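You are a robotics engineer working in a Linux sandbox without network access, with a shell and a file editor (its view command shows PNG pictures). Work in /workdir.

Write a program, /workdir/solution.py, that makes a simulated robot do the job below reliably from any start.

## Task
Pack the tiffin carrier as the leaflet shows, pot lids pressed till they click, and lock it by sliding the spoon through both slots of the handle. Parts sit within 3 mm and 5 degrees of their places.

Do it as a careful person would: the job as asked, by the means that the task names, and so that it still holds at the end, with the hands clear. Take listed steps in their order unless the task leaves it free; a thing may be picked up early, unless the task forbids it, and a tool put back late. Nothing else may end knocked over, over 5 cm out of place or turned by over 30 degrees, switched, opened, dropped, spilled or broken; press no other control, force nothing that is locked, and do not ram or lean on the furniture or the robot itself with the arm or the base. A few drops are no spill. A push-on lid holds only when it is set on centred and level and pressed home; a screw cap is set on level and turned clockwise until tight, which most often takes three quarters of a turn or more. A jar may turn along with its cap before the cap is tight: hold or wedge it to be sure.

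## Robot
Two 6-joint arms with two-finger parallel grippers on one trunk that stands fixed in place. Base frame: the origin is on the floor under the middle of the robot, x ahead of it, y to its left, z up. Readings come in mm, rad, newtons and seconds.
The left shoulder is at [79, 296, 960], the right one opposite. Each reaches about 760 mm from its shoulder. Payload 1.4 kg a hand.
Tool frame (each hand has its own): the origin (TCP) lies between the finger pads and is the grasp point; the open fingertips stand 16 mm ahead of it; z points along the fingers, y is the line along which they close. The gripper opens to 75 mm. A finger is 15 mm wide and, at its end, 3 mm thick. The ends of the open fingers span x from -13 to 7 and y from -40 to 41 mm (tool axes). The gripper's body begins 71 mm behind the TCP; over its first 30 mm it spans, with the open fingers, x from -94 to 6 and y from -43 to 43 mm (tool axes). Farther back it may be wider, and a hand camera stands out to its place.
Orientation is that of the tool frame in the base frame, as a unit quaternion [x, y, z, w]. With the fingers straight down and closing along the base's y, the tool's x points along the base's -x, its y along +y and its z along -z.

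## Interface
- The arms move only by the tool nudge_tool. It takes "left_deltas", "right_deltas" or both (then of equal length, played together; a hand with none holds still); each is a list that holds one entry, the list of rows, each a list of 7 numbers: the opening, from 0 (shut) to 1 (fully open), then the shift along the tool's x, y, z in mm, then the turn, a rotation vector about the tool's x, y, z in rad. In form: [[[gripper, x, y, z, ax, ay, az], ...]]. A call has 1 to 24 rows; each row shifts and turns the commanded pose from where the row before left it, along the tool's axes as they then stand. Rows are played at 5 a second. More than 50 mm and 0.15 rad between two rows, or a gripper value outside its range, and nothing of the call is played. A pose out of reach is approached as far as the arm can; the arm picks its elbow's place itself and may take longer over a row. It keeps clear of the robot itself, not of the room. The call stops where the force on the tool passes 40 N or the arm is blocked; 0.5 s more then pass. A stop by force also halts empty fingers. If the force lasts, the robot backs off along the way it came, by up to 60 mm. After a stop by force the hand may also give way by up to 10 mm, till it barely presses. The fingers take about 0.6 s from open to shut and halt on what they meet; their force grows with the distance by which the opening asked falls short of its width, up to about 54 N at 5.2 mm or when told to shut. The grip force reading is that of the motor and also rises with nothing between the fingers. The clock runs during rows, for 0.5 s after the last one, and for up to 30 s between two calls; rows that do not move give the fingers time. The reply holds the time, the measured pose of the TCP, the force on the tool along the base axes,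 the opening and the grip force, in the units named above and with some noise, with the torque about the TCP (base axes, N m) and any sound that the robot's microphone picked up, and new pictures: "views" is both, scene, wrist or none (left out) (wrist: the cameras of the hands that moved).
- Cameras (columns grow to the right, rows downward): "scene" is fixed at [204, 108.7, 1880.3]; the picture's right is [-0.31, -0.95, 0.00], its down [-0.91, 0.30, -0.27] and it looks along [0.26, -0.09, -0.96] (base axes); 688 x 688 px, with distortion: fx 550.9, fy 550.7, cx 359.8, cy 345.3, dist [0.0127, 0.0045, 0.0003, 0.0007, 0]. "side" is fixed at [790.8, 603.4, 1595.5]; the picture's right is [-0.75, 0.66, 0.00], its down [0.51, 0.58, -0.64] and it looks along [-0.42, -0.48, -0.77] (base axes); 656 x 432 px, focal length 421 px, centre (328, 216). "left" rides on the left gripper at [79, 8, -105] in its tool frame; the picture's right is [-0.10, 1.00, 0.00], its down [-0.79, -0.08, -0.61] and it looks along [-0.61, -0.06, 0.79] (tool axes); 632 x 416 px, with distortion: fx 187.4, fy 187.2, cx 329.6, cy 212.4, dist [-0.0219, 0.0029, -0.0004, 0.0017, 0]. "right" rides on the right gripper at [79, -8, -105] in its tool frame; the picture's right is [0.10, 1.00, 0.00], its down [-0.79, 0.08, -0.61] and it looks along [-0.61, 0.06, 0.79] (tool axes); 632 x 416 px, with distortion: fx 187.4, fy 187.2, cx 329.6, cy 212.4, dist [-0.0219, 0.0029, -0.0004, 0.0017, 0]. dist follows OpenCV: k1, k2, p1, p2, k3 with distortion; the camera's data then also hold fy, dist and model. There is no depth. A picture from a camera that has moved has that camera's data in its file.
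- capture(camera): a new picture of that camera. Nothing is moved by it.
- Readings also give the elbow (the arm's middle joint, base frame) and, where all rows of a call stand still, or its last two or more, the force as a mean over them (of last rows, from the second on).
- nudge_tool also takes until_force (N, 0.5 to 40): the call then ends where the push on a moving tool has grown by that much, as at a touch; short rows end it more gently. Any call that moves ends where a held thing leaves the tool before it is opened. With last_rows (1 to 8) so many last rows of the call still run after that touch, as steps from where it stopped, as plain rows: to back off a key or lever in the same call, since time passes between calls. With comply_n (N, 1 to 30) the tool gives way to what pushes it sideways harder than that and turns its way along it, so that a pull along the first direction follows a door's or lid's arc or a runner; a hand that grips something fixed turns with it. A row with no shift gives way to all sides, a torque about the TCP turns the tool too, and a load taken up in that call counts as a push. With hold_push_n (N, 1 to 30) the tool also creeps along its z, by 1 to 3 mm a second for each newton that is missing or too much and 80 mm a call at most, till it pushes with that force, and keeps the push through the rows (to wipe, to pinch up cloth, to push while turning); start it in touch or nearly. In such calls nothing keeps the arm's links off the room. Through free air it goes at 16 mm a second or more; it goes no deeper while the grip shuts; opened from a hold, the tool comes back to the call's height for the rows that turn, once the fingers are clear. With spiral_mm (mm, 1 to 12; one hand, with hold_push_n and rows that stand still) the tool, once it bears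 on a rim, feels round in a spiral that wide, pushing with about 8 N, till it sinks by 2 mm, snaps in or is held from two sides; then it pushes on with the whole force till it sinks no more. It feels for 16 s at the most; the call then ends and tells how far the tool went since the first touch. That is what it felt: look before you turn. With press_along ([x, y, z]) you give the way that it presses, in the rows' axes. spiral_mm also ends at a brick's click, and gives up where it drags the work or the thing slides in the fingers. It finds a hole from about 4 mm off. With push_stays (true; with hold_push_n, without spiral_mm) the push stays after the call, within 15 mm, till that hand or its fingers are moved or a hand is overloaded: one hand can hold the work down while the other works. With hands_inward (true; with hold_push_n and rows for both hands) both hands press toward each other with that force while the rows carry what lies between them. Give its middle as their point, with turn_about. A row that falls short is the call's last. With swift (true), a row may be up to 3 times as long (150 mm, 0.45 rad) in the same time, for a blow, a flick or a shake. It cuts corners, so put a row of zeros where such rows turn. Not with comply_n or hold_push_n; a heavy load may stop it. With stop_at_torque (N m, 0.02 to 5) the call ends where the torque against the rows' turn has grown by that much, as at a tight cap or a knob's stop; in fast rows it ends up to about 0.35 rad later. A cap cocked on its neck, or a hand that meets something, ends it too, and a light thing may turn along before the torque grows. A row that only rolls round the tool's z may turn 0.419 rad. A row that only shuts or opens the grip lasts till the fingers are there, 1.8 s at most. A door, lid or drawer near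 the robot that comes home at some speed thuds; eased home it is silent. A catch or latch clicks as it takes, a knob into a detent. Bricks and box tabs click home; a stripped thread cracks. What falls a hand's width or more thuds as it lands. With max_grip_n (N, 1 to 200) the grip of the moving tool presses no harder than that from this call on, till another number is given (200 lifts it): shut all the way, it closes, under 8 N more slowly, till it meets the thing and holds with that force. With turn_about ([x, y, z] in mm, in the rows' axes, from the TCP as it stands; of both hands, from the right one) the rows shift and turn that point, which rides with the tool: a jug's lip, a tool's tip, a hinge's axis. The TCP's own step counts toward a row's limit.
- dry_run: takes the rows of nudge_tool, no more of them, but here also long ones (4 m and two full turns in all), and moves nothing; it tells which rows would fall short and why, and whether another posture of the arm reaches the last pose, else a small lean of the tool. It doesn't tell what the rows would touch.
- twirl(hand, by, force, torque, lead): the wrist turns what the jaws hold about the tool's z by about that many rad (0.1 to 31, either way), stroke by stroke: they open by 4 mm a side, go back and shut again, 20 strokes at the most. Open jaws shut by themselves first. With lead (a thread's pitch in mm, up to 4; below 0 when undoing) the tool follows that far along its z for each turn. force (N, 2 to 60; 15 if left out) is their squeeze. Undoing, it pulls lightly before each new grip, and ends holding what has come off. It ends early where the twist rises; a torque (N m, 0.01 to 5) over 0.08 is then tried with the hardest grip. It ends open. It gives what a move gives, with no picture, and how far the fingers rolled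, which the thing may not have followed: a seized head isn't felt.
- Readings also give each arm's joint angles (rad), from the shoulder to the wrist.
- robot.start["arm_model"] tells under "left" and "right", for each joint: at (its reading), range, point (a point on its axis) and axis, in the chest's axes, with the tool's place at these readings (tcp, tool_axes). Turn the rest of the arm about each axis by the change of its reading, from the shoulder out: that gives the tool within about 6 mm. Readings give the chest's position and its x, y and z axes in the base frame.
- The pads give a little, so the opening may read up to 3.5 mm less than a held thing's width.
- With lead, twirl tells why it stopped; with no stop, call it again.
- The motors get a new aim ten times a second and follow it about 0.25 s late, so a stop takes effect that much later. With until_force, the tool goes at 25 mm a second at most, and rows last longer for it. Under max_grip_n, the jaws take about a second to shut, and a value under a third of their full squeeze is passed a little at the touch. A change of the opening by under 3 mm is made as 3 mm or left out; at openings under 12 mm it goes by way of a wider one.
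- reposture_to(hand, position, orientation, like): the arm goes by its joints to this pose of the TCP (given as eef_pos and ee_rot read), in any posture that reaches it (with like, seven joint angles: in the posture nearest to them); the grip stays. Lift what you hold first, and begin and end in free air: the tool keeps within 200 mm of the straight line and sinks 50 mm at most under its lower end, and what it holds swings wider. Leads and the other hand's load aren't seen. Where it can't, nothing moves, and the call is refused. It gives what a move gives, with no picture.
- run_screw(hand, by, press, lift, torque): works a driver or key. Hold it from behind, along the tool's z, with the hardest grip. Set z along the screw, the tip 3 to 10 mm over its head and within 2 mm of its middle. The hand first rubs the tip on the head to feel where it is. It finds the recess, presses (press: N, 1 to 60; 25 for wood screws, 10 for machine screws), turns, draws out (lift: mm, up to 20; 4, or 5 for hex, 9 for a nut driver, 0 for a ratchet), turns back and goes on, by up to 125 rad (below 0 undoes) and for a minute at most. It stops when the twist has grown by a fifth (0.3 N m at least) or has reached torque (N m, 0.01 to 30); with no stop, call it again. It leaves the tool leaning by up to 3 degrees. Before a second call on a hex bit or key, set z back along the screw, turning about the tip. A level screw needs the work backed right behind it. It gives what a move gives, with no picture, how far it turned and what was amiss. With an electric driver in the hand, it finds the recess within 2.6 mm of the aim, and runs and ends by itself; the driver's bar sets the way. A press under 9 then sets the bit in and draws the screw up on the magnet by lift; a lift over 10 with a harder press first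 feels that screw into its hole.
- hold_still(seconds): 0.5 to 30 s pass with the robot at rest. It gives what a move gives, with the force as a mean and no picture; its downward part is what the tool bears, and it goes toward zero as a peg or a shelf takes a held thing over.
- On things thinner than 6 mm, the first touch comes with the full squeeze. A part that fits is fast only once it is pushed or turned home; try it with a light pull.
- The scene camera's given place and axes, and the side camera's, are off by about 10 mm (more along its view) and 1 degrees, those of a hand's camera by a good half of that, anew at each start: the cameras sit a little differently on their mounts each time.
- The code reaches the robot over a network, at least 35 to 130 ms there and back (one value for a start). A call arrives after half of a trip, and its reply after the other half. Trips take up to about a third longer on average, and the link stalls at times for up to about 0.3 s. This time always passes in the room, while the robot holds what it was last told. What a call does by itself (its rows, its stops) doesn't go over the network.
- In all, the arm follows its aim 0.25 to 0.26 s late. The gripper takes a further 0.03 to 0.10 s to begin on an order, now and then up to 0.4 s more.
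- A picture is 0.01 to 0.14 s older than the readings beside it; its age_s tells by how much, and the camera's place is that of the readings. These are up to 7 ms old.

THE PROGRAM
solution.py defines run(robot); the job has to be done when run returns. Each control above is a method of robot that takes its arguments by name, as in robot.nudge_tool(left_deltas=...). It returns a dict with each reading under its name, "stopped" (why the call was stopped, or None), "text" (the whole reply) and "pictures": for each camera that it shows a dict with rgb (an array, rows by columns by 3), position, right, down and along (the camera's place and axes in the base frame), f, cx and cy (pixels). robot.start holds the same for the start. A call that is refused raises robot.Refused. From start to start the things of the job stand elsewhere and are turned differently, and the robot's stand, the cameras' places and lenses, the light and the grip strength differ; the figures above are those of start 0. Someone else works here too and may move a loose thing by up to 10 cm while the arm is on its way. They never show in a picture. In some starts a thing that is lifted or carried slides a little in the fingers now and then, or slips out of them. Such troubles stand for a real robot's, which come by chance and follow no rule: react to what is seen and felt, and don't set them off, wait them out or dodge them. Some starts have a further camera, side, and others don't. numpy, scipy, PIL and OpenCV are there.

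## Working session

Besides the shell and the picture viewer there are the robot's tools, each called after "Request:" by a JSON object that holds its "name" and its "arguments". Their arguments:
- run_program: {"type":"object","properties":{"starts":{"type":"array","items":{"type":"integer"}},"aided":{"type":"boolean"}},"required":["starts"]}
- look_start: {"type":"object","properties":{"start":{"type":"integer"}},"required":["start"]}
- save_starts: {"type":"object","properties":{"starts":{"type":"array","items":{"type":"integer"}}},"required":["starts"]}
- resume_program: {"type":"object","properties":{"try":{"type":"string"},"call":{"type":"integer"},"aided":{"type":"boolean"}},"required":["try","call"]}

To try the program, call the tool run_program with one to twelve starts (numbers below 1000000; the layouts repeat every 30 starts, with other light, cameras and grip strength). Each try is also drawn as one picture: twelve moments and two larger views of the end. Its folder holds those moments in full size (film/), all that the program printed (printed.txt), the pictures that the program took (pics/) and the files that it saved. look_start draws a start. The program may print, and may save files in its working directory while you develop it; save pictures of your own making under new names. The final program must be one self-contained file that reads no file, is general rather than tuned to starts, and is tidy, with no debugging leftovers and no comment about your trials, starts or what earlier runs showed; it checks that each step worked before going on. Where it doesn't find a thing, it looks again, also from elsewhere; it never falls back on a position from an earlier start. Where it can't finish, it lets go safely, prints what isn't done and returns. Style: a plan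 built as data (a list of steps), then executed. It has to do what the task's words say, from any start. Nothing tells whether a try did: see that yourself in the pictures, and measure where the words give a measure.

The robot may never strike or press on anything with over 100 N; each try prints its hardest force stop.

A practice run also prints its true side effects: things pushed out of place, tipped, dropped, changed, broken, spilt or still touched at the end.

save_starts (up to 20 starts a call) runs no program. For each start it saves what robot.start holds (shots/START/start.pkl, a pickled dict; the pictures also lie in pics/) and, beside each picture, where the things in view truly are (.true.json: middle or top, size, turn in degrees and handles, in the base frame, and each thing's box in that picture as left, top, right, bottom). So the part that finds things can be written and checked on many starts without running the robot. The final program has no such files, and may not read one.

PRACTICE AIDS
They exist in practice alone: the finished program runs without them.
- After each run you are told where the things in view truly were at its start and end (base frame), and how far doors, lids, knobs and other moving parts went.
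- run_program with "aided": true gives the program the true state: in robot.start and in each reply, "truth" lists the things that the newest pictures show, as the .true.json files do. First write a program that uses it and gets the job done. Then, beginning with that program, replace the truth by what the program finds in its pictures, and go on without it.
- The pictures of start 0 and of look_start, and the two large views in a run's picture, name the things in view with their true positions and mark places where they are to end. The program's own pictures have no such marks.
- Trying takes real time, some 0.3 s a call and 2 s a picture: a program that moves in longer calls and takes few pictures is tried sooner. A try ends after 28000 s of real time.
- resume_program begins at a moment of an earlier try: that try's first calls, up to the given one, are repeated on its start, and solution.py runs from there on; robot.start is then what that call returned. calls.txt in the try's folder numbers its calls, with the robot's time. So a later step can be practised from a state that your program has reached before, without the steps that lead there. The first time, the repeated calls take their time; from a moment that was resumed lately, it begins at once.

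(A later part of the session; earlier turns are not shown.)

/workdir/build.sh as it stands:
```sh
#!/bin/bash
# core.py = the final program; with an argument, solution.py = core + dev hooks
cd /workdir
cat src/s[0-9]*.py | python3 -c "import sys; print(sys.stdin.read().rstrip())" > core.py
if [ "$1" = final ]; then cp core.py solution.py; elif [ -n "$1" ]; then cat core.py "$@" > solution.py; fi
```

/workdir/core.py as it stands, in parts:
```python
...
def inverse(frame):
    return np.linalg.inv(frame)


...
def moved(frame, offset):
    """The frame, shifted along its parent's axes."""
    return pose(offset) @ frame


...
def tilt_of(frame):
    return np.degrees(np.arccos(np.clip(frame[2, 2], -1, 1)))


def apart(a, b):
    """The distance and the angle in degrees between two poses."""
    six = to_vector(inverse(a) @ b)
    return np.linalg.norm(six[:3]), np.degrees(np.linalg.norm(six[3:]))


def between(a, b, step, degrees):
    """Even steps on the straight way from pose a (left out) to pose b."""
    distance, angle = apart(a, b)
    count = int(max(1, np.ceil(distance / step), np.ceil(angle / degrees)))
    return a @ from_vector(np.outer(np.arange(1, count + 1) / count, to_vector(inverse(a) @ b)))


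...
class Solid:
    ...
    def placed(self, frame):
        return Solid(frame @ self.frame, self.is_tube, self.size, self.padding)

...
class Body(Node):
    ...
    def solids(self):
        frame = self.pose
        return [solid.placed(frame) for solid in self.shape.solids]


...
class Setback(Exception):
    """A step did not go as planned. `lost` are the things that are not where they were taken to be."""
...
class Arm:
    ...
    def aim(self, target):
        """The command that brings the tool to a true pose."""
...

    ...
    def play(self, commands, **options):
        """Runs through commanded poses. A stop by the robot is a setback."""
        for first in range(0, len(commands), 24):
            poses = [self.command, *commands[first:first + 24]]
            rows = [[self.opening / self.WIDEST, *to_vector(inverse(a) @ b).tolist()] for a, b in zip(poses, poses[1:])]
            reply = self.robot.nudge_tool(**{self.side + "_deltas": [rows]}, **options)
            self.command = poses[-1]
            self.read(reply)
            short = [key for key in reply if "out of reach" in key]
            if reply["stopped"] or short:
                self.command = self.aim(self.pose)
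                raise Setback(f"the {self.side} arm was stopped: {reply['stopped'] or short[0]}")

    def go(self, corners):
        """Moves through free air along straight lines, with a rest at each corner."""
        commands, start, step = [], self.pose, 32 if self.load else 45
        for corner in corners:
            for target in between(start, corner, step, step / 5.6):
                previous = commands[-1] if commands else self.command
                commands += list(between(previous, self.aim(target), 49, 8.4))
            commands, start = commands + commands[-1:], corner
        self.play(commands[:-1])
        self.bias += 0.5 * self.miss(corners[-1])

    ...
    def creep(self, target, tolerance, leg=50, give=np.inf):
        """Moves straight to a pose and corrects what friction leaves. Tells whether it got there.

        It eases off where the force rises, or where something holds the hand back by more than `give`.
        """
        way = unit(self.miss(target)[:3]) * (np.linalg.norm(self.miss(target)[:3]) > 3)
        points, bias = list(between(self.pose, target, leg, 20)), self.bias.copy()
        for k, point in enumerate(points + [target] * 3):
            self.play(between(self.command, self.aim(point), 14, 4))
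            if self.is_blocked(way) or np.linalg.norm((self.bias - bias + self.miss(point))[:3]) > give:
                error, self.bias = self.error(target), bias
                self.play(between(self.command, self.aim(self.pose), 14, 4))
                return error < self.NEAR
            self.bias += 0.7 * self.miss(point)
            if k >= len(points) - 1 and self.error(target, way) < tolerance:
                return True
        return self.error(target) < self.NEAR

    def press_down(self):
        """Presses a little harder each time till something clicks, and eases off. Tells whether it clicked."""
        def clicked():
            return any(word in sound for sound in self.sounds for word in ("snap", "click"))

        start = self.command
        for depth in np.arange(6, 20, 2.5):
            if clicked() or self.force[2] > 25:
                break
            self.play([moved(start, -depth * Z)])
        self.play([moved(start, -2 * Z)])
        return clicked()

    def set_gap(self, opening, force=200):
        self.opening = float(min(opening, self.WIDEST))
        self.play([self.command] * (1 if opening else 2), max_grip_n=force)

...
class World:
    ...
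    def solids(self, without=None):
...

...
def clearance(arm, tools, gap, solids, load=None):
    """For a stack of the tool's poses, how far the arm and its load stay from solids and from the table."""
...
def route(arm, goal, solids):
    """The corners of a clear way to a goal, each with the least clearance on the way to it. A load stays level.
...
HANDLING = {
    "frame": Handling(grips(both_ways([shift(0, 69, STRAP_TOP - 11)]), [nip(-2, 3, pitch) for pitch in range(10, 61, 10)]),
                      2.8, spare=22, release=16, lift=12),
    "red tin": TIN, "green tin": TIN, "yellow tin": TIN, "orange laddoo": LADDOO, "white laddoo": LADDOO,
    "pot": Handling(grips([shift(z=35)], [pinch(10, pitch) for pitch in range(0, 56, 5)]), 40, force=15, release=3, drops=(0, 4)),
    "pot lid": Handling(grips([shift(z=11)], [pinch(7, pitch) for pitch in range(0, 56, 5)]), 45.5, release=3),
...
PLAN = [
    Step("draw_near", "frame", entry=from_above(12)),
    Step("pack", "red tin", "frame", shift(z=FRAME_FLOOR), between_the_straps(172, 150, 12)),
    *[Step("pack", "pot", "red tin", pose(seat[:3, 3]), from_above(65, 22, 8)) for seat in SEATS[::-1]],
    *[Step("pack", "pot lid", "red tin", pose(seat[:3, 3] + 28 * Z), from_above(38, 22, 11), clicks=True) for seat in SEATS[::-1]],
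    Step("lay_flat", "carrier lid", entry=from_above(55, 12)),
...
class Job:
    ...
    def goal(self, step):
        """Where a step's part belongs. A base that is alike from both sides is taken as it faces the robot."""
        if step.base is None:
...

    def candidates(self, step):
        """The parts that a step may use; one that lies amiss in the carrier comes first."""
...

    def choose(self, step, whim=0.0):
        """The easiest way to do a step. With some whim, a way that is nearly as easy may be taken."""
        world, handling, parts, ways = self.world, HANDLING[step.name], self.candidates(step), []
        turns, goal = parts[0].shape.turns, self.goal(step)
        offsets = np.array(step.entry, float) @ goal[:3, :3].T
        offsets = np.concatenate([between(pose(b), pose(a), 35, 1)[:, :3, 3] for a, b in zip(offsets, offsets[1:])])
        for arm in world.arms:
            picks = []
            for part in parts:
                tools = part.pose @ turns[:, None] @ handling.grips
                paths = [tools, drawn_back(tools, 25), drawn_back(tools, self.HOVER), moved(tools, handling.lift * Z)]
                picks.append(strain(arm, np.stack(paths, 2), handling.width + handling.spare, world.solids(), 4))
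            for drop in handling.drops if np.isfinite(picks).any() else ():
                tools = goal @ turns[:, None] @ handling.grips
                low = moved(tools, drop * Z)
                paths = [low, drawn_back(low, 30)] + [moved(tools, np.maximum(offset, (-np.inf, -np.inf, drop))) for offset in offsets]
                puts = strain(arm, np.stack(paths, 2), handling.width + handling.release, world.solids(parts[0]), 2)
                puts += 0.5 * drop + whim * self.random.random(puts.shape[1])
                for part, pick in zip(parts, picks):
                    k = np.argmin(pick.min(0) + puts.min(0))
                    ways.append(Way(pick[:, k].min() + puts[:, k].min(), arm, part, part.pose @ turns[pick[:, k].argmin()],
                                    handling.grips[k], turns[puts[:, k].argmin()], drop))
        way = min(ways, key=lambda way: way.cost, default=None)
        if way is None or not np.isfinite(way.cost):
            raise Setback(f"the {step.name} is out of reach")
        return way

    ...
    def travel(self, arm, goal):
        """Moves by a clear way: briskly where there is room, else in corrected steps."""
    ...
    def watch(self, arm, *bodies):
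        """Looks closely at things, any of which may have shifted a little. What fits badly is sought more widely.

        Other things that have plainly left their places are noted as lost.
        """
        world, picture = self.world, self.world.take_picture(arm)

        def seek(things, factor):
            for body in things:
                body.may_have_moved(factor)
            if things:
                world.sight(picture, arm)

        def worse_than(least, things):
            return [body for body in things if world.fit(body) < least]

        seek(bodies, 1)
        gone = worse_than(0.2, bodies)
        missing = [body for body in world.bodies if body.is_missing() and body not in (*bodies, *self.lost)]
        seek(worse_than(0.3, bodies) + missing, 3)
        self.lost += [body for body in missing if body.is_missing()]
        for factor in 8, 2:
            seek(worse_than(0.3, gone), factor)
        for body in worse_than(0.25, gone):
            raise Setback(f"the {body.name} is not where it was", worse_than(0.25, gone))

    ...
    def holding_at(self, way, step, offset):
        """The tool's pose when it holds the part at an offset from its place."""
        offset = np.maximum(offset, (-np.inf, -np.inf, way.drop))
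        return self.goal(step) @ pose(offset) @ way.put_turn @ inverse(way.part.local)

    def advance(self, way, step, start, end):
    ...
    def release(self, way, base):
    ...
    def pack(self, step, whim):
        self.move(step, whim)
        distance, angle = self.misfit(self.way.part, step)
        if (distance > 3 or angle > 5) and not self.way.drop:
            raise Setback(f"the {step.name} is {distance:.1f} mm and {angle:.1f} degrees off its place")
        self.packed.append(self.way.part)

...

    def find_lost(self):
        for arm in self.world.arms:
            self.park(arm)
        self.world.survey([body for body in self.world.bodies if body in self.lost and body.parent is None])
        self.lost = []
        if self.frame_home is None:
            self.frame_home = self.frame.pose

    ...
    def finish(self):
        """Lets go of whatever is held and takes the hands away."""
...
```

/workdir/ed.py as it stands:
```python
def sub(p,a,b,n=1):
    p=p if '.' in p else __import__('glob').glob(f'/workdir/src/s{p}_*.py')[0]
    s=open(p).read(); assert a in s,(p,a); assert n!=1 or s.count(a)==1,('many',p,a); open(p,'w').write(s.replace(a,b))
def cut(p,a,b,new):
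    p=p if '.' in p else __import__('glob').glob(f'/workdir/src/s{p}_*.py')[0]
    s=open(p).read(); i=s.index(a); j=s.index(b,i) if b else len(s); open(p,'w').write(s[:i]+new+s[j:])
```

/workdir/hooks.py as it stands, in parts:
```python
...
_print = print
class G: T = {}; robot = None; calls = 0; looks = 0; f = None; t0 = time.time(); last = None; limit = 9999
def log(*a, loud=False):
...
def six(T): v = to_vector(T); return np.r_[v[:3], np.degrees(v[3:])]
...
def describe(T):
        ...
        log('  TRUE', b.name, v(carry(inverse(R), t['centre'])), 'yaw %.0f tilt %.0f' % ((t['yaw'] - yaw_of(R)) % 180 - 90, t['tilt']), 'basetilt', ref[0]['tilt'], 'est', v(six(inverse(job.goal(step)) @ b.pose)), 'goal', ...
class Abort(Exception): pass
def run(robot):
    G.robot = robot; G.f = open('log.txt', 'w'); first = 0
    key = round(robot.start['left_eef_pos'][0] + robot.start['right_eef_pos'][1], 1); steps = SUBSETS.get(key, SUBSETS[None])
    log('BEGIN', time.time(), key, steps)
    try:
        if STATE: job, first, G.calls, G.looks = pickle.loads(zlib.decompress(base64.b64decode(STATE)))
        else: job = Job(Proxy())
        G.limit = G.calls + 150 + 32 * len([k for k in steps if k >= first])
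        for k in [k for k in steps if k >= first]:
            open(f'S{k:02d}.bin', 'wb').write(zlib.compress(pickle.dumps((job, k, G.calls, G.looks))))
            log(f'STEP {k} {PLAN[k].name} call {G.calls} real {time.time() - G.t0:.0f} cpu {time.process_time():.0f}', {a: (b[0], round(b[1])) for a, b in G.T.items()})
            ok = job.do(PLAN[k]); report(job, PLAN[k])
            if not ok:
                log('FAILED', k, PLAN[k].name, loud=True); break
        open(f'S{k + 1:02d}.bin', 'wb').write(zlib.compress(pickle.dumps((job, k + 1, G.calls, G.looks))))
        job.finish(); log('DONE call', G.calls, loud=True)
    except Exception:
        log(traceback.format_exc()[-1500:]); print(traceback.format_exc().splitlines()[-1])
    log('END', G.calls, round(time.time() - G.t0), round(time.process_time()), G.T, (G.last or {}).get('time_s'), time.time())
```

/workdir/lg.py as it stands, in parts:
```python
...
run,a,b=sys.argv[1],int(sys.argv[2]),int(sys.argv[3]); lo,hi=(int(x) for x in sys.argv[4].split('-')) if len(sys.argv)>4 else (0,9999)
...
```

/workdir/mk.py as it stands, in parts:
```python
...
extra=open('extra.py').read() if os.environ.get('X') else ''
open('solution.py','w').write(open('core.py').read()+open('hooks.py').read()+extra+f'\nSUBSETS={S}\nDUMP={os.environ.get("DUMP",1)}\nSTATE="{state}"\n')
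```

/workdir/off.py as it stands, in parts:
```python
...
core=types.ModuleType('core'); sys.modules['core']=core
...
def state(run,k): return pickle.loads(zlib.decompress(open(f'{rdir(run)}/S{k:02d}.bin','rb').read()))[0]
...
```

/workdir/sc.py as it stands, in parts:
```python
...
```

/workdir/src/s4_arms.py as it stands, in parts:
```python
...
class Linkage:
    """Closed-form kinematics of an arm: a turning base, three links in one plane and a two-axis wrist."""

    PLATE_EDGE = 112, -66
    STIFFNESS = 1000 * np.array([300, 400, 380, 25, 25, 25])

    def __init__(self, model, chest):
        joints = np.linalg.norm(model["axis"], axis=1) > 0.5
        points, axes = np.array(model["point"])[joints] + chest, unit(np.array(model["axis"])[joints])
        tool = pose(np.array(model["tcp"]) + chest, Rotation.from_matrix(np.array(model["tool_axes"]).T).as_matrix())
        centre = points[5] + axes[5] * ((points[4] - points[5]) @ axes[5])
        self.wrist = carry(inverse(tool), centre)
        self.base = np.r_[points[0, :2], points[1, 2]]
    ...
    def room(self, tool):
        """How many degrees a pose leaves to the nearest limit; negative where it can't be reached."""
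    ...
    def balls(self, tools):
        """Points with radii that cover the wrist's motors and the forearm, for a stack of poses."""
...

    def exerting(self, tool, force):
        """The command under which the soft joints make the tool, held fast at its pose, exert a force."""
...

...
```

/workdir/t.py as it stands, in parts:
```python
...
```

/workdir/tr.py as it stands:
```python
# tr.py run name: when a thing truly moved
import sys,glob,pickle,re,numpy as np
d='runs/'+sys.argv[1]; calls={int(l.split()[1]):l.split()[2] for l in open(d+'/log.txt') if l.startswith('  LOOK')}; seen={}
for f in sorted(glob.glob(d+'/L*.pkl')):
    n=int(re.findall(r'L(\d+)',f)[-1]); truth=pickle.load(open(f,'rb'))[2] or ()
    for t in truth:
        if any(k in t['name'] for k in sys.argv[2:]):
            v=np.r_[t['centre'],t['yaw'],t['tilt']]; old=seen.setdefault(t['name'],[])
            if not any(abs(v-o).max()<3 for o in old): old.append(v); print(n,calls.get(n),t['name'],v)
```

```bash
cd /workdir && export OMP_NUM_THREADS=1 && python3 t.py
```

```text
315 20 5 [ 315.4 -170.3  774.3] [-0.4  0.3 -5.3] [ 1.1  1.6 16.6] dq [ 0.2  0.8  0.4 -1.3 -0.2  0.1] tau [ 0.2 -4.6 -3.1  0.1  0.2  0.1]
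315 20 5 [ 314.7 -170.7  773.5] [ 0.   0.4 -5.8] [ 1.5  0.1 24. ] dq [ 0.2  0.9  0.4 -1.4 -0.3  0.1] tau [-0.2 -6.5 -4.1  0.4 -0.1 -0. ]
315 20 5 [ 314.2 -170.5  773.2] [ 0.2 -0.  -6.8] [ 1.4  0.6 24.6] dq [ 0.1  1.1  0.4 -1.6 -0.3  0.1] tau [-0.  -6.6 -4.2  0.4  0.1  0. ]
315 20 5 [ 312.8 -171.   772.5] [ 1.3  0.2 -7.3] [ 1.3 -0.1 28. ] dq [ 0.1  1.2  0.3 -1.9 -0.3  0.1] tau [-0.2 -7.4 -4.5  0.6 -0.  -0.1]
315 20 5 [ 312.3 -171.1  772. ] [ 1.5  0.  -8.1] [ 2.4  0.5 30.2] dq [ 0.   1.2  0.6 -2.3 -0.3  0.1] tau [-0.2 -8.1 -5.2  0.5  0.  -0. ]
490 15 25 [ 490.1 -170.9  777.6] [ 0.6  0.7 -5.6] [-3.1 -0.8 15.7] dq [ 0.   0.9  0.  -0.9  0.   0. ] tau [ 0.1 -6.  -2.8 -0.1 -0.  -0. ]
490 15 25 [ 489.9 -171.2  777. ] [-4.3 -0.5 -8.9] [-3.8 -1.1 17.4] dq [ 0.   1.   0.5 -0.5  0.1  0. ] tau [ 0.  -6.6 -2.9  0.  -0.  -0. ]
490 15 25 [ 489.3 -171.8  776.1] [ -8.8  -1.5 -11.8] [-6.  -1.5 21.9] dq [0.1 1.2 0.6 0.2 0.2 0.1] tau [ 0.1 -8.1 -3.2  0.3 -0.  -0. ]
490 15 25 [ 488.8 -171.7  775.6] [-13.5  -3.1 -15. ] [-4.  -0.9 26.2] dq [0.  1.7 0.3 1.5 0.3 0.2] tau [  0.2 -10.3  -5.1  -0.5  -0.   -0. ]
490 15 25 [ 488.1 -171.7  774.5] [-18.   -4.6 -17.5] [-4.2 -1.3 27.1] dq [-0.1  1.7  0.9  1.6  0.5 -0. ] tau [ -0.  -10.7  -5.2  -0.5  -0.1  -0. ]
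490 70 35 [ 490.2 -168.   778.3] [ 0.  -1.1 -5.3] [-2.2 -0.8  9.9] dq [ 0.   0.8 -0.1 -0.3 -0.4 -0.4] tau [-0.  -3.7 -1.6  0.1  0.4  0.1]
490 70 35 [ 490.  -168.3  777.3] [-4.1 -3.2 -8.4] [-2.5 -3.  14.6] dq [ 0.1  0.9  0.1  0.3 -1.2 -0.3] tau [-1.  -5.6 -2.5 -0.1  0.3  0.1]
490 70 35 [ 489.7 -168.6  776.5] [ -8.1  -5.3 -11.6] [-3.4 -4.  19.1] dq [ 0.2  1.   0.5  0.7 -1.8 -0.2] tau [-1.3 -7.3 -3.2  0.   0.5  0.1]
490 70 35 [ 489.3 -168.9  776. ] [-12.1  -7.4 -15. ] [-1.3 -3.3 23.6] dq [ 0.2  1.4  0.5  1.5 -2.2 -0.3] tau [-1.2 -9.7 -5.2 -0.8  0.7  0. ]
490 70 35 [ 488.8 -169.   775.3] [-16.1  -9.7 -18.1] [-2.9 -4.9 25.7] dq [ 0.2  1.6  0.7  2.  -2.8 -0.3] tau [ -1.7 -10.2  -5.   -0.5   0.6   0.1]
490 15 45 [ 490.4 -169.9  781. ] [ 0.6  0.3 -5.2] [-4.  -0.7 20.6] dq [ 0.   1.1 -0.1 -1.  -0.   0.3] tau [ 0.2 -5.4 -1.6  0.7 -0.  -0. ]
490 15 45 [ 490.1 -171.   779.1] [ -7.   -0.9 -10.3] [ 0.8  0.8 25.1] dq [ 0.1  1.1  0.5  0.  -0.   0.2] tau [ 0.1 -7.5 -4.2 -0.2 -0.   0. ]
490 15 45 [ 489.2 -170.   777.8] [-14.1  -4.3 -15.8] [-2.6 -0.6 30.5] dq [-0.1  1.2  0.8  1.5  0.1  0.4] tau [ 0.  -9.6 -4.7 -0.6 -0.  -0. ]
490 80 40 [ 488.1 -169.3  777.6] [ 1.5 -1.  -4.3] [-2.2 -1.8  9.7] dq [-0.   0.6  0.1 -0.8 -0.4 -0.2] tau [-0.5 -3.6 -1.4  0.2  0.4  0.1]
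490 80 40 [ 487.9 -169.6  777.1] [-1.9 -3.3 -8. ] [-0.7 -1.7 11.3] dq [ 0.1  0.6  0.5 -0.6 -1.5  0. ] tau [-0.6 -4.5 -2.3 -0.2  0.5  0.1]
490 80 40 [ 487.3 -169.8  776.1] [ -4.9  -5.8 -11.1] [-2.5 -3.7 14.9] dq [ 0.1  1.2 -0.2  0.9 -2.1 -0.4] tau [-1.3 -5.7 -2.4  0.1  0.6  0.2]
490 80 40 [ 487.4 -170.2  775.7] [ -8.6  -8.  -14.7] [-2.2 -3.2 16.9] dq [ 0.2  1.1  0.8  0.4 -3.1 -0.1] tau [-1.1 -6.6 -3.   0.   0.8  0.1]
490 80 40 [ 486.5 -170.   774.3] [-11.4 -10.9 -17.2] [-1.3 -5.3 24.2] dq [ 0.2  1.4  0.4  1.5 -3.9 -0.3] tau [-2.1 -9.8 -5.  -0.4  1.   0.1]
0 [-251.2   -0.1] corr -0.58 thru0 -269.1 inv -496.4
1 [-375.2    0.1] corr -0.92 thru0 -369.3 inv -373.9
2 [-170.9   -2.5] corr -0.66 thru0 -414.9 inv -526.1
3 [-15.1  -0. ] corr -0.84 thru0 -15.1 inv -21.5
4 [-13.9   0. ] corr -0.94 thru0 -14.9 inv -16.2
5 [-11.4   0. ] corr -0.68 thru0 -12.5 inv -30.3
```

```bash
cd /workdir && export OMP_NUM_THREADS=1 && cat > e.py <<'EOF'
from ed import *
sub('4','25, 25, 25])','17, 17, 17])')
cut('7','    def press_down(self):','    def set_gap','''    def press_down(self):
        """Presses straight down, harder each time till something clicks, and eases off. Tells whether it clicked."""
        def clicked():
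            return any(word in sound for sound in self.sounds for word in ("snap", "click"))

        start = self.command
        for force in range(0, 36, 5):
            if clicked() or self.force[2] > 28:
                break
            self.slide(self.linkage.exerting(moved(start, -5 * Z), -force * Z))
        self.slide(start)
        return clicked()

''')
sub('7','''            self.play(between(self.command, self.aim(point), 14, 4))
''','''            self.slide(self.aim(point))
''')
sub('7','''                self.play(between(self.command, self.aim(self.pose), 14, 4))
''','''                self.slide(self.aim(self.pose))
''')
sub('7','''    def go(self, corners):''','''    def slide(self, command):
        self.play(between(self.command, command, 14, 4))

    def go(self, corners):''')
sub('7','''                self.command = self.aim(self.pose)
                raise''','''                self.command = self.flange.reading
                raise''')
sub('9','low = moved(tools, drop * Z)','low = moved(tools, (drop - 4 * step.clicks) * Z)')
sub('9','''        gone = worse_than(0.2, bodies)
''','''        gone = [body for body in worse_than(0.2, bodies) if body.parent is None or body is arm.load and body.seen > 120]
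''')
sub('9','if (distance > 3 or angle > 5) and not self.way.drop:','if (distance > 4 or angle > 5) and not (self.way.drop or step.clicks):')
EOF
PYTHONPATH=. python3 e.py && ./build.sh && tail -22 runs/020_start22/log.txt | cut -c1-150
```

```text
   c264 l2 t402.1 r3.3 [453.2 18.4 821.7] lag [-1.5 -3.7 0.1] 1.1 F [1 1 1] g44.4/53    
   c265 l1 t403.1 r2.7 [457.0 11.8 822.1] lag [-0.4 -4.9 1.8] 1.2 F [1 1 1] g44.4/53    
   c266 l1 t404.1 r2.8 [458.2 9.4 822.8] lag [0.4 -5.5 3.1] 1.5 F [-3 2 0] g44.4/53    
   creep -> [1.8 -1.9 2.3] [-0.2 -0.5 0.7] SHORT
   c267 l2 t405.3 r3.2 [460.4 6.9 836.3] lag [-0.1 -5.3 3.9] 1.2 F [-1 2 -2] g44.4/52    
   creep -> [-0.1 -0.2 1.6] [0.1 0.5 0.5] 
   c268 l2 t406.5 r3.2 [460.3 5.3 853.8] lag [0.1 -3.4 3.7] 0.9 F [1 1 -3] g44.4/53    
   creep -> [0.2 1.7 0.3] [-0.3 0.1 -0.2] 
!! pot lid: the left arm finds no clear way
!! pot lid: the left arm finds no clear way
!! pot lid: the left arm finds no clear way
  FRAME [478.0 40.4 758.9 -0.3 -0.1 1.6] | pot [-17.8 26.4 7.4 0.0 0.4 79.8] T[467 83 784 y-86 t0] | pot [33.7 -3.6 7.1 -0.4 -0.4 19.8] T[519 55 784 y
  TRUE pot [34.0 -1.2 -7.0] yaw -58 tilt 0 basetilt 0 est [52.0 29.1 -28.2 -0.4 -0.4 19.9] goal [-17.0 -29.4 31.4]
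FAILED 5 pot lid
!! the left arm finds no clear way
   c269 l3 t423.2 r31.7 [434.2 15.3 869.7] lag [-1.4 -2.0 1.4] 0.3 F [4 -3 -0] g44.4/52    
   c270 l3 t425.2 r4.0 [406.9 29.2 882.6] lag [-2.9 -2.4 0.7] 0.2 F [4 -2 -1] g44.4/53    
   c271 l3 t426.6 r2.5 [376.9 40.7 895.5] lag [-2.0 -1.6 0.7] 0.1 F [3 -1 -1] g44.4/53    
   creep -> [0.4 0.7 -0.5] [0.1 -0.0 -0.0] 
   c273 l27 t433.5 r2.6 [138.5 503.5 1010.0] lag [1.2 -1.1 -0.3] 0.5 F [-0 0 -0] g44.4/53    
DONE call 273
END 273 1627 113 {'nud': [230, 793.8000000000001], 'cap': [43, 94.79999999999998]} 433.5 1798292093.1307178
```

```bash
cd /workdir && export OMP_NUM_THREADS=1 && cat > t.py <<'EOF'
from off import *
import time
print=core._print
np.set_printoptions(precision=1,suppress=True,linewidth=200)
job=state('020_start22',6); print(job.way, job.lost)
for arm in job.world.arms:
    if arm.load:
        part=arm.load; tool=job.homes[part]@inverse(part.local); goal=moved(tool,55*Z)
        print(core.describe(arm.pose),core.describe(goal),goal[:3,3],'room',arm.room(np.array([arm.pose,goal])),'tilt',tilt_of(part.pose), core.six(part.local))
        load=np.concatenate([s.placed(part.local).balls() for s in part.shape.solids])
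        print(clearance(arm,np.array([arm.pose,goal]),arm.gap,job.world.solids(part),load))
        t=time.time()
        try: print(route(arm,goal,job.world.solids(part)))
        except Setback as e: print(e)
        print(time.time()-t)
EOF
python3 t.py
```

```text
Way(cost=np.float64(7.4262037452295395), arm=<core.Arm object at 0x7f7179bdfe00>, part=<core.Body object at 0x7f7189d72450>, origin=array([[   0.6,    0.8,   -0. ,  385. ],
       [  -0.8,    0.6,   -0. , -138.3],
       [   0. ,    0. ,    1. ,  759. ],
       [   0. ,    0. ,    0. ,    1. ]]), grip=array([[-0.8,  0. ,  0.6, -5.9],
       [ 0. ,  1. ,  0. ,  0. ],
       [-0.6,  0. , -0.8, 21.1],
       [ 0. ,  0. ,  0. ,  1. ]]), put_turn=array([[ 0.2,  1. ,  0. ,  0. ],
       [-1. ,  0.2,  0. ,  0. ],
       [ 0. ,  0. ,  1. ,  0. ],
       [ 0. ,  0. ,  0. ,  1. ]]), drop=0) []
h-84 p37 r-0 h-50 p13 r1 [ 385.3 -141.6  837.7] room [43.3 -4. ] tilt 24.673799061905786 [   6.8    0.7   22.7   -0.3 -167.3   -1.2]
[-5.1 25. ]
the left arm finds no clear way
3.648001194000244
```

```bash
cd /workdir && export OMP_NUM_THREADS=1 && cat > e.py <<'EOF'
from ed import *
sub('9','''        """The tool's pose when it holds the part at an offset from its place."""
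''','''        """The tool's pose when it holds the part at an offset from its place."""
        if apart(way.part.local, inverse(way.grip))[1] > 12:
            raise Setback(f"the {step.name} has turned in the fingers")
''')
cut('9','''        if arm.load:
            self.way, tool''','    def find_lost','''        if arm.load:
            self.way = way
            self.put_back(way)
            self.way = None

    def put_back(self, way):
        """Sets the held part down at its home: level if the arm can, else with the hand as it took it."""
        arm, part, lift = way.arm, way.part, HANDLING[way.part.name].lift * Z
        tools = [self.homes[part] @ heading @ hold for heading in part.shape.turns for hold in (inverse(part.local), way.grip)]
        tool = max(tools, key=lambda tool: arm.room(np.array([tool, moved(tool, lift)])).min() > 1.5)
        self.travel(arm, moved(tool, lift))
        arm.creep(tool, 2, leg=15, give=self.GIVE)
        self.release(replace(way, drop=0), None)
        self.lost.append(part)

''')
EOF
PYTHONPATH=. python3 e.py && ./build.sh && cat sc3.py && (timeout 550 python3 sc3.py 3 22 > /tmp/a.txt 2>&1 & timeout 550 python3 sc3.py 13 0 > /tmp/b.txt 2>&1; wait; cat /tmp/a.txt /tmp/b.txt | cut -c1-400)
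```

```text
# offline: rehearsal and dry plan with routes on saved worlds
from sc import *
import time
G.f=sys.stdout; print=core._print
def detail(job,step,way):
    H=HANDLING[step.name]; a=way.arm; T=way.origin@way.grip; P=moved(job.goal(step)@way.put_turn@way.grip,way.drop*Z); w=job.world
    c=lambda T,g,wo:clearance(a,T[None],g,w.solids(wo))[0]
    return f'{step.name[:7]} {a.side[0]} c{way.cost:.0f} d{way.drop} {describe(T)} r{a.room(T[None])[0]:.0f} c{c(T,H.width+H.spare,None):.0f} > {describe(P)} r{a.room(P[None])[0]:.0f} c{c(P,H.width+H.release,way.part):.1f}'
def jump(arm,T): arm.flange.read(arm.flange.reading_for(T))
def trav(w,arm,T):
    try: r=route(arm,T,w.solids(arm.load)); s=str([round(float(c)) for _,c in r])
    except Setback as e: s='NOWAY'
    jump(arm,T); return s
def move(job,step,whim):
    w=job.world; job.way=way=job.choose(step); arm,part=way.arm,way.part; H=HANDLING[step.name]; txt=detail(job,step,way)
    for a in w.arms:
        if a is not arm: txt+=' park'*(trav(w,a,a.parking())=='NOWAY')
    part.local=job.homes[part]=way.origin; T=part.pose@way.grip; r1=trav(w,arm,drawn_back(T,55)); jump(arm,T); part.settle(arm.hand,part.pose,np.zeros(6)); arm.load=part; arm.gap=H.width; jump(arm,moved(T,H.lift*Z))
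    r2=trav(w,arm,job.holding_at(way,step,step.entry[0])); P=job.holding_at(way,step,(0,0,0))
    part.settle(step.base and w[step.base],job.goal(step)@way.put_turn,np.zeros(6)); arm.load=None; arm.gap=H.width+H.release; jump(arm,drawn_back(P,30))
    if VERB or way.cost-.5*way.drop>14 or 'NOWAY' in r1+r2 or 'park' in txt or step.base is None: print('  ',txt,r1,r2)
Job.move=move; VERB=os.environ.get('V')
if __name__=="__main__":
  for st in map(int,sys.argv[1:]):
    job,w=load(st); job.frame_home=job.frame.pose; job.homes={}; print('START',st,v(job.frame.pose[:2,3],0))
    for step in PLAN:
        try: getattr(job,step.action)(step,0)
        except Setback as e: print('  ',e); p=job.candidates(step)[0]; p.settle(w[step.base],job.goal(step),np.zeros(6)); job.packed.append(p)
START 3 [606 59]
 REHEARSE [606.4 59.0 759.2 0.2 -0.1 1.1] 420.9 cpu 4
 REHEARSE [570.4 59.0 759.2 0.2 -0.0 -10.9] 173.9 cpu 7
 REHEARSE [573.6 36.1 759.2 0.2 -0.0 -10.9] 73.9 cpu 11
 REHEARSE [573.6 82.0 759.2 0.2 -0.0 -10.9] 87.2 cpu 13
 REHEARSE [592.7 21.4 759.2 0.2 -0.0 -10.9] 99.0 cpu 14
 REHEARSE [592.7 96.6 759.2 0.2 -0.0 -10.9] 114.5 cpu 16
   frame l c1 d0 h1 p60 r0 r56 c11 > h-11 p60 r0 r66 c25.0 [25] [20]
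   pot r c38 d4 h40 p35 r0 r54 c6 > h19 p35 r0 r10 c-2.2 [13, 17] [25, 6, 0]
   pot lid r c40 d0 h-10 p35 r-0 r66 c6 > h9 p35 r0 r7 c0.4 [7, 25, 25] [23, 12, 4]
   carrier l c6 d0 h-51 p35 r19 r57 c2 > h20 p45 r0 r63 c22.6 [25] [21, 21]
   roll r c33 d8 h-89 p40 r-20 r24 c-4 > h79 p40 r-20 r19 c3.0 [15, 25] [13, 17]
START 22 [473 32]
 REHEARSE [472.7 31.6 759.0 0.1 0.2 -0.0] 0.9 cpu 33
START 13 [582 -93]
 REHEARSE [582.1 -92.5 759.1 -0.1 -0.0 -0.1] 191.6 cpu 4
 REHEARSE [546.1 -92.5 759.1 -0.1 -0.0 -12.1] 16.9 cpu 9
 REHEARSE [549.3 -115.5 759.1 -0.1 -0.0 -12.1] 89.6 cpu 13
 REHEARSE [549.3 -69.6 759.1 -0.1 -0.0 -12.1] 12.3 cpu 17
 REHEARSE [568.4 -130.1 759.1 -0.1 -0.0 -12.1] 89.0 cpu 21
 REHEARSE [568.4 -54.9 759.1 -0.1 -0.0 -12.1] 33.6 cpu 22
   frame r c1 d0 h-0 p60 r-0 r60 c11 > h-12 p60 r-0 r43 c25.0 [25] [20]
   pot lid r c24 d0 h-40 p35 r-0 r59 c6 > h38 p35 r-0 r46 c-1.2 [5, 25, 25] [24, -1]
   carrier l c6 d0 h-32 p37 r21 r47 c2 > h10 p45 r0 r60 c22.4 [10] [21, 21]
START 0 [523 108]
 REHEARSE [522.7 108.1 759.1 0.1 0.2 0.9] 251.8 cpu 37
 REHEARSE [486.7 108.1 759.1 0.1 0.2 -11.1] 6.9 cpu 45
 REHEARSE [490.0 85.2 759.1 0.1 0.2 -11.1] 1.5 cpu 52
   frame l c1 d0 h1 p60 r0 r59 c11 > h-11 p60 r0 r69 c25.0 [25] [19]
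   carrier l c6 d0 h-41 p34 r19 r64 c2 > h30 p45 r0 r44 c22.5 [10, 12] [24, 23, 25]
```

```bash
cd /workdir && export OMP_NUM_THREADS=1 && cat > e.py <<'EOF'
from ed import *
sub('hooks.py',"""                log('FAILED', k, PLAN[k].name, loud=True); break
""","""                log('FAILED', k, PLAN[k].name, loud=True); G.fails += 1; job.finish()
                if G.fails > 2 or any(a.load for a in job.world.arms) or PLAN[k].name.endswith('tin'): break
                job.packed += job.candidates(PLAN[k])[:1]
""")
sub('hooks.py',"limit = 9999","limit = 9999; fails = 0")
sub('hooks.py',"class Abort(Exception): pass","class Abort(Exception): pass\nJob.ATTEMPTS = 4")
sub('hooks.py',"150 + 32 *","200 + 36 *")
EOF
PYTHONPATH=. python3 e.py && python3 mk.py "0-21"
```

```text
(no output)
```

Request:
{"name": "run_program", "arguments": {"starts": [3,22,13,0,2,9], "aided": true}}

```text
start 3: the program ran to its end; ended at 1153 s after 993 calls; force stops 0; side effects: tc frame was pushed out of place; tc tin2 is still touched; picture: runs/024_start3/film.png
truly, at the start (base frame, mm): red tin middle [470.0, 395.0, 787.0], turned -90.0 degrees; chutney pot middle [420.0, -115.0, 776.0], turned 0.0 degrees; chutney pot middle [420.0, -185.0, 776.0], turned -90.0 degrees; chutney pot middle [420.0, -255.0, 776.0], turned -90.0 degrees; pitha roll middle [393.0, -340.0, 769.0], turned -90.0 degrees; cross divider middle [600.0, -140.0, 777.0], turned 0.0 degrees; orange laddoo middle [570.0, -267.0, 777.0], turned 0.0 degrees; white coconut laddoo middle [570.0, -337.0, 777.0], turned 0.0 degrees; green tin middle [630.0, 398.0, 787.0], turned -90.0 degrees; orange laddoo middle [640.0, -267.0, 777.0], turned 0.0 degrees; pitha roll middle [445.0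, -340.0, 769.0], turned -90.0 degrees; pitha roll middle [497.0, -340.0, 769.0], turned -90.0 degrees; white coconut laddoo middle [640.0, -337.0, 777.0], turned 0.0 degrees; carrier lid middle [593.0, 262.0, 791.0], turned -11.0 degrees; carrier handle middle [460.0, 50.0, 798.0], turned -90.0 degrees; locking spoon middle [375.0, 28.0, 775.0], turned -90.0 degrees
truly, at the end (base frame, mm): red tin middle [536.0, 14.0, 791.0], turned -104.0 degrees; chutney pot middle [512.0, -10.0, 784.0], turned -37.0 degrees; chutney pot middle [535.0, 41.0, 791.0], turned -128.0 degrees; chutney pot middle [386.0, -172.0, 776.0], turned -89.0 degrees; pitha roll middle [393.0, -340.0, 769.0], turned -90.0 degrees; cross divider middle [537.0, 18.0, 839.0], turned -14.0 degrees; orange laddoo middle [545.0, 47.0, 841.0], turned 37.0 degrees; white coconut laddoo middle [572.0, 4.0, 839.0], turned 17.0 degrees; green tin middle [537.0, 16.0, 845.0], turned -104.0 degrees; orange laddoo middle [527.0, -18.0, 836.0], turned -71.0 degrees; pitha roll middle [445.0, -340.0, 769.0], turned -90.0 degrees; pitha roll middle [497.0, -340.0, 769.0], turned -90.0 degrees; white coconut laddoo middle [506.0, 22.0, 838.0], turned -13.0 degrees; carrier lid middle [474.0, 396.0, 771.0], turned 38.0 degrees; carrier handle middle [457.0, 52.0, 798.0], turned -91.0 degrees; locking spoon middle [375.0, 28.0, 775.0], turned -90.0 degrees
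pot: the fingers missed the pot
pot: the left arm finds no clear way
pot: the left arm finds no clear way
pot: the left arm finds no clear way
FAILED 4 pot
pot lid: the pot lid does not go in
pot lid: the pot lid does not go in
pot lid: the right arm was stopped: right hand out of reach, approached as far as the arm can
pot lid: the pot lid has turned in the fingers
pot lid: the pot lid does not go in
FAILED 7 pot lid
green tin: the green tin does not go in
yellow tin: the yellow tin is 4.3 mm and 1.6 degrees off its place
<run_path>.Abort: too many calls

start 22: the program ran to its end; ended at 664 s after 477 calls; force stops 0; side effects: tc roll0 broken; picture: runs/024_start22/film.png
truly, at the start (base frame, mm): red tin middle [370.0, 395.0, 787.0], turned -90.0 degrees; chutney pot middle [320.0, -115.0, 776.0], turned 0.0 degrees; chutney pot middle [320.0, -185.0, 776.0], turned -90.0 degrees; chutney pot middle [320.0, -255.0, 776.0], turned -90.0 degrees; pitha roll middle [293.0, -340.0, 769.0], turned -90.0 degrees; cross divider middle [500.0, -140.0, 777.0], turned 0.0 degrees; orange laddoo middle [470.0, -267.0, 777.0], turned 0.0 degrees; white coconut laddoo middle [470.0, -337.0, 777.0], turned 0.0 degrees; green tin middle [530.0, 395.0, 787.0], turned -90.0 degrees; orange laddoo middle [540.0, -267.0, 777.0], turned 0.0 degrees; pitha roll middle [345.0, -340.0, 769.0], turned -90.0 degrees; pitha roll middle [397.0, -340.0, 769.0], turned -90.0 degrees; white coconut laddoo middle [540.0, -337.0, 777.0], turned 0.0 degrees; carrier lid middle [506.0, 228.0, 771.0], turned -3.0 degrees; carrier handle middle [360.0, 50.0, 798.0], turned -90.0 degrees; locking spoon middle [275.0, 28.0, 775.0], turned -90.0 degrees
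truly, at the end (base frame, mm): red tin middle [484.0, 52.0, 791.0], turned -91.0 degrees; chutney pot middle [465.0, 23.0, 784.0], turned -132.0 degrees; chutney pot middle [468.0, 81.0, 784.0], turned -112.0 degrees; chutney pot middle [518.0, 51.0, 784.0], turned -149.0 degrees; pitha roll middle [484.0, 51.0, 878.0], turned 89.0 degrees; cross divider middle [484.0, 50.0, 836.0], turned 0.0 degrees; orange laddoo middle [486.0, 16.0, 836.0], turned -20.0 degrees; white coconut laddoo middle [450.0, 52.0, 835.0], turned 20.0 degrees; green tin middle [484.0, 51.0, 842.0], turned -90.0 degrees; orange laddoo middle [484.0, 88.0, 835.0], turned 80.0 degrees; pitha roll middle [449.0, 51.0, 878.0], turned 89.0 degrees; pitha roll middle [519.0, 50.0, 878.0], turned -91.0 degrees; white coconut laddoo middle [519.0, 52.0, 836.0], turned 30.0 degrees; carrier lid middle [482.0, 51.0, 925.0], turned 6.0 degrees; carrier handle middle [484.0, 50.0, 968.0], turned -90.0 degrees; locking spoon middle [483.0, 36.0, 938.0], turned -91.0 degrees
roll: the roll is not where it was
DONE call 477

start 13: the program ran to its end; ended at 746 s after 577 calls; force stops 0; side effects: none; picture: runs/024_start13/film.png
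truly, at the start (base frame, mm): red tin middle [470.0, 245.0, 787.0], turned -90.0 degrees; chutney pot middle [420.0, -265.0, 776.0], turned 0.0 degrees; chutney pot middle [420.0, -335.0, 776.0], turned -90.0 degrees; chutney pot middle [420.0, -405.0, 776.0], turned -90.0 degrees; pitha roll middle [393.0, -490.0, 769.0], turned -90.0 degrees; cross divider middle [600.0, -290.0, 777.0], turned 0.0 degrees; orange laddoo middle [570.0, -417.0, 777.0], turned 0.0 degrees; white coconut laddoo middle [570.0, -487.0, 777.0], turned 0.0 degrees; green tin middle [630.0, 248.0, 787.0], turned -90.0 degrees; orange laddoo middle [640.0, -417.0, 777.0], turned 0.0 degrees; pitha roll middle [445.0, -490.0, 769.0], turned -90.0 degrees; pitha roll middle [497.0, -490.0, 769.0], turned -90.0 degrees; white coconut laddoo middle [640.0, -487.0, 777.0], turned 0.0 degrees; carrier lid middle [599.0, 111.0, 791.0], turned 0.0 degrees; carrier handle middle [460.0, -100.0, 798.0], turned -90.0 degrees; locking spoon middle [375.0, -122.0, 775.0], turned -90.0 degrees
truly, at the end (base frame, mm): red tin middle [554.0, -77.0, 791.0], turned -102.0 degrees; chutney pot middle [532.0, -103.0, 784.0], turned 69.0 degrees; chutney pot middle [587.0, -84.0, 784.0], turned -51.0 degrees; chutney pot middle [544.0, -45.0, 784.0], turned 18.0 degrees; pitha roll middle [521.0, -73.0, 878.0], turned 77.0 degrees; cross divider middle [555.0, -78.0, 836.0], turned -12.0 degrees; orange laddoo middle [563.0, -43.0, 835.0], turned 58.0 degrees; white coconut laddoo middle [589.0, -85.0, 836.0], turned 18.0 degrees; green tin middle [554.0, -78.0, 842.0], turned -103.0 degrees; orange laddoo middle [548.0, -111.0, 837.0], turned -29.0 degrees; pitha roll middle [554.0, -76.0, 878.0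], turned 79.0 degrees; pitha roll middle [588.0, -85.0, 878.0], turned 78.0 degrees; white coconut laddoo middle [521.0, -71.0, 836.0], turned 8.0 degrees; carrier lid middle [556.0, -78.0, 926.0], turned -41.0 degrees; carrier handle middle [554.0, -80.0, 968.0], turned -102.0 degrees; locking spoon middle [551.0, -94.0, 938.0], turned -102.0 degrees
divider: the right arm was stopped: stopped in row 7 (right hand): the held thing left the tool; the commanded pose is now the measured one
DONE call 577

start 0: the program ran to its end; ended at 842 s after 588 calls; force stops 0; side effects: none; picture: runs/024_start0/film.png
truly, at the start (base frame, mm): red tin middle [420.0, 445.0, 787.0], turned -90.0 degrees; chutney pot middle [370.0, -65.0, 776.0], turned 0.0 degrees; chutney pot middle [370.0, -135.0, 776.0], turned -90.0 degrees; chutney pot middle [370.0, -205.0, 776.0], turned -90.0 degrees; pitha roll middle [343.0, -290.0, 769.0], turned -90.0 degrees; cross divider middle [550.0, -90.0, 777.0], turned 0.0 degrees; orange laddoo middle [520.0, -217.0, 777.0], turned 0.0 degrees; white coconut laddoo middle [520.0, -287.0, 777.0], turned 0.0 degrees; green tin middle [580.0, 445.0, 787.0], turned -90.0 degrees; orange laddoo middle [590.0, -217.0, 777.0], turned 0.0 degrees; pitha roll middle [395.0, -290.0, 769.0], turned -90.0 degrees; pitha roll middle [447.0, -290.0, 769.0], turned -90.0 degrees; white coconut laddoo middle [590.0, -287.0, 777.0], turned 0.0 degrees; carrier lid middle [553.0, 308.0, 791.0], turned 0.0 degrees; carrier handle middle [410.0, 100.0, 798.0], turned -90.0 degrees; locking spoon middle [325.0, 78.0, 775.0], turned -90.0 degrees
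truly, at the end (base frame, mm): red tin middle [501.0, 79.0, 791.0], turned -101.0 degrees; chutney pot middle [479.0, 54.0, 784.0], turned 20.0 degrees; chutney pot middle [491.0, 111.0, 784.0], turned -104.0 degrees; chutney pot middle [535.0, 73.0, 784.0], turned -71.0 degrees; pitha roll middle [536.0, 74.0, 878.0], turned -102.0 degrees; cross divider middle [502.0, 80.0, 836.0], turned -11.0 degrees; orange laddoo middle [510.0, 117.0, 836.0], turned 30.0 degrees; white coconut laddoo middle [469.0, 87.0, 835.0], turned -1.0 degrees; green tin middle [502.0, 80.0, 842.0], turned -102.0 degrees; orange laddoo middle [497.0, 45.0, 835.0], turned -10.0 degrees; pitha roll middle [502.0, 79.0, 878.0], turned -102.0 degrees; pitha roll middle [467.0, 83.0, 878.0], turned -101.0 degrees; white coconut laddoo middle [538.0, 73.0, 836.0], turned -40.0 degrees; carrier lid middle [501.0, 78.0, 925.0], turned 28.0 degrees; carrier handle middle [501.0, 80.0, 968.0], turned -100.0 degrees; locking spoon middle [499.0, 64.0, 938.0], turned -101.0 degrees
pot: the green tin has been moved
pot lid: the frame has been moved
roll: the roll is not where it was
carrier lid: the fingers came down on the carrier lid
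carrier lid: the fingers came down on the carrier lid
carrier lid: the fingers came down on the carrier lid
DONE call 588

start 2: the program ran to its end; ended at 1287 s after 993 calls; force stops 0; side effects: tc frame was pushed out of place; tc handle is still touched; picture: runs/024_start2/film.png
truly, at the start (base frame, mm): red tin middle [370.0, 295.0, 787.0], turned -90.0 degrees; chutney pot middle [320.0, -215.0, 776.0], turned 0.0 degrees; chutney pot middle [320.0, -285.0, 776.0], turned -90.0 degrees; chutney pot middle [320.0, -355.0, 776.0], turned -90.0 degrees; pitha roll middle [293.0, -440.0, 769.0], turned -90.0 degrees; cross divider middle [500.0, -240.0, 777.0], turned 0.0 degrees; orange laddoo middle [470.0, -367.0, 777.0], turned 0.0 degrees; white coconut laddoo middle [470.0, -437.0, 777.0], turned 0.0 degrees; green tin middle [530.0, 295.0, 787.0], turned -90.0 degrees; orange laddoo middle [540.0, -367.0, 777.0], turned 0.0 degrees; pitha roll middle [345.0, -440.0, 769.0], turned -90.0 degrees; pitha roll middle [397.0, -440.0, 769.0], turned -90.0 degrees; white coconut laddoo middle [540.0, -437.0, 777.0], turned 0.0 degrees; carrier lid middle [514.0, 147.0, 771.0], turned 2.0 degrees; carrier handle middle [360.0, -50.0, 798.0], turned -90.0 degrees; locking spoon middle [275.0, -72.0, 775.0], turned -90.0 degrees
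truly, at the end (base frame, mm): red tin middle [447.0, -33.0, 791.0], turned -133.0 degrees; chutney pot middle [415.0, -43.0, 784.0], turned -32.0 degrees; chutney pot middle [320.0, -285.0, 776.0], turned -90.0 degrees; chutney pot middle [455.0, -1.0, 784.0], turned 65.0 degrees; pitha roll middle [470.0, -55.0, 878.0], turned 49.0 degrees; cross divider middle [447.0, -33.0, 836.0], turned 48.0 degrees; orange laddoo middle [423.0, -59.0, 835.0], turned 8.0 degrees; white coconut laddoo middle [473.0, -57.0, 836.0], turned -13.0 degrees; green tin middle [447.0, -33.0, 842.0], turned -133.0 degrees; orange laddoo middle [471.0, -7.0, 836.0], turned 48.0 degrees; pitha roll middle [446.0, -33.0, 878.0], turned 47.0 degrees; pitha roll middle [422.0, -8.0, 878.0], turned 50.0 degrees; white coconut laddoo middle [421.0, -9.0, 835.0], turned -23.0 degrees; carrier lid middle [447.0, -32.0, 925.0], turned -21.0 degrees; carrier handle middle [398.0, -39.0, 992.0], turned -109.0 degrees; locking spoon middle [275.0, -72.0, 775.0], turned -90.0 degrees
pot: the right arm finds no clear way
pot: the right arm finds no clear way
pot: the right arm finds no clear way
pot: the right arm finds no clear way
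FAILED 4 pot
pot lid: the pot lid does not go in
pot lid: the pot lid does not go in
pot lid: the pot lid does not go in
pot lid: the pot lid does not go in
pot lid: the pot lid does not go in
FAILED 7 pot lid
<run_path>.Abort: too many calls

start 9: the program ran to its end; ended at 993 s after 745 calls; force stops 0; side effects: none; picture: runs/024_start9/film.png
truly, at the start (base frame, mm): red tin middle [470.0, 345.0, 787.0], turned -90.0 degrees; chutney pot middle [420.0, -165.0, 776.0], turned 0.0 degrees; chutney pot middle [420.0, -235.0, 776.0], turned -90.0 degrees; chutney pot middle [420.0, -305.0, 776.0], turned -90.0 degrees; pitha roll middle [393.0, -390.0, 769.0], turned -90.0 degrees; cross divider middle [600.0, -190.0, 777.0], turned 0.0 degrees; orange laddoo middle [570.0, -317.0, 777.0], turned 0.0 degrees; white coconut laddoo middle [570.0, -387.0, 777.0], turned 0.0 degrees; green tin middle [630.0, 346.0, 787.0], turned -90.0 degrees; orange laddoo middle [640.0, -317.0, 777.0], turned 0.0 degrees; pitha roll middle [445.0, -390.0, 769.0], turned -90.0 degrees; pitha roll middle [497.0, -390.0, 769.0], turned -90.0 degrees; white coconut laddoo middle [640.0, -387.0, 777.0], turned 0.0 degrees; carrier lid middle [586.0, 210.0, 771.0], turned -4.0 degrees; carrier handle middle [460.0, 0.0, 798.0], turned -90.0 degrees; locking spoon middle [375.0, -22.0, 775.0], turned -90.0 degrees
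truly, at the end (base frame, mm): red tin middle [554.0, 14.0, 791.0], turned -120.0 degrees; chutney pot middle [553.0, 48.0, 784.0], turned -91.0 degrees; chutney pot middle [583.0, -3.0, 784.0], turned -130.0 degrees; pitha roll middle [523.0, 31.0, 878.0], turned 61.0 degrees; orange laddoo middle [572.0, 44.0, 835.0], turned 40.0 degrees; white coconut laddoo middle [583.0, -3.0, 835.0], turned 28.0 degrees; green tin middle [553.0, 14.0, 842.0], turned -120.0 degrees; pitha roll middle [553.0, 12.0, 878.0], turned 62.0 degrees; pitha roll middle [587.0, -5.0, 878.0], turned 61.0 degrees; white coconut laddoo middle [524.0, 33.0, 836.0], turned 81.0 degrees; carrier lid middle [554.0, 13.0, 925.0], turned -33.0 degrees; carrier handle middle [553.0, 13.0, 968.0], turned -119.0 degrees; locking spoon middle [545.0, -1.0, 938.0], turned -118.0 degrees; yellow tin middle [554.0, 12.0, 892.0], turned -119.0 degrees; blue pot lid middle [496.0, -230.0, 765.0], turned -6.0 degrees; blue pot lid middle [583.0, -3.0, 799.0], turned -126.0 degrees
pot lid: the pot lid is not where it was
pot lid: the pot lid does not go in
pot lid: the pot lid does not go in
pot lid: the frame is not where it was
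FAILED 6 pot lid
DONE call 745
```

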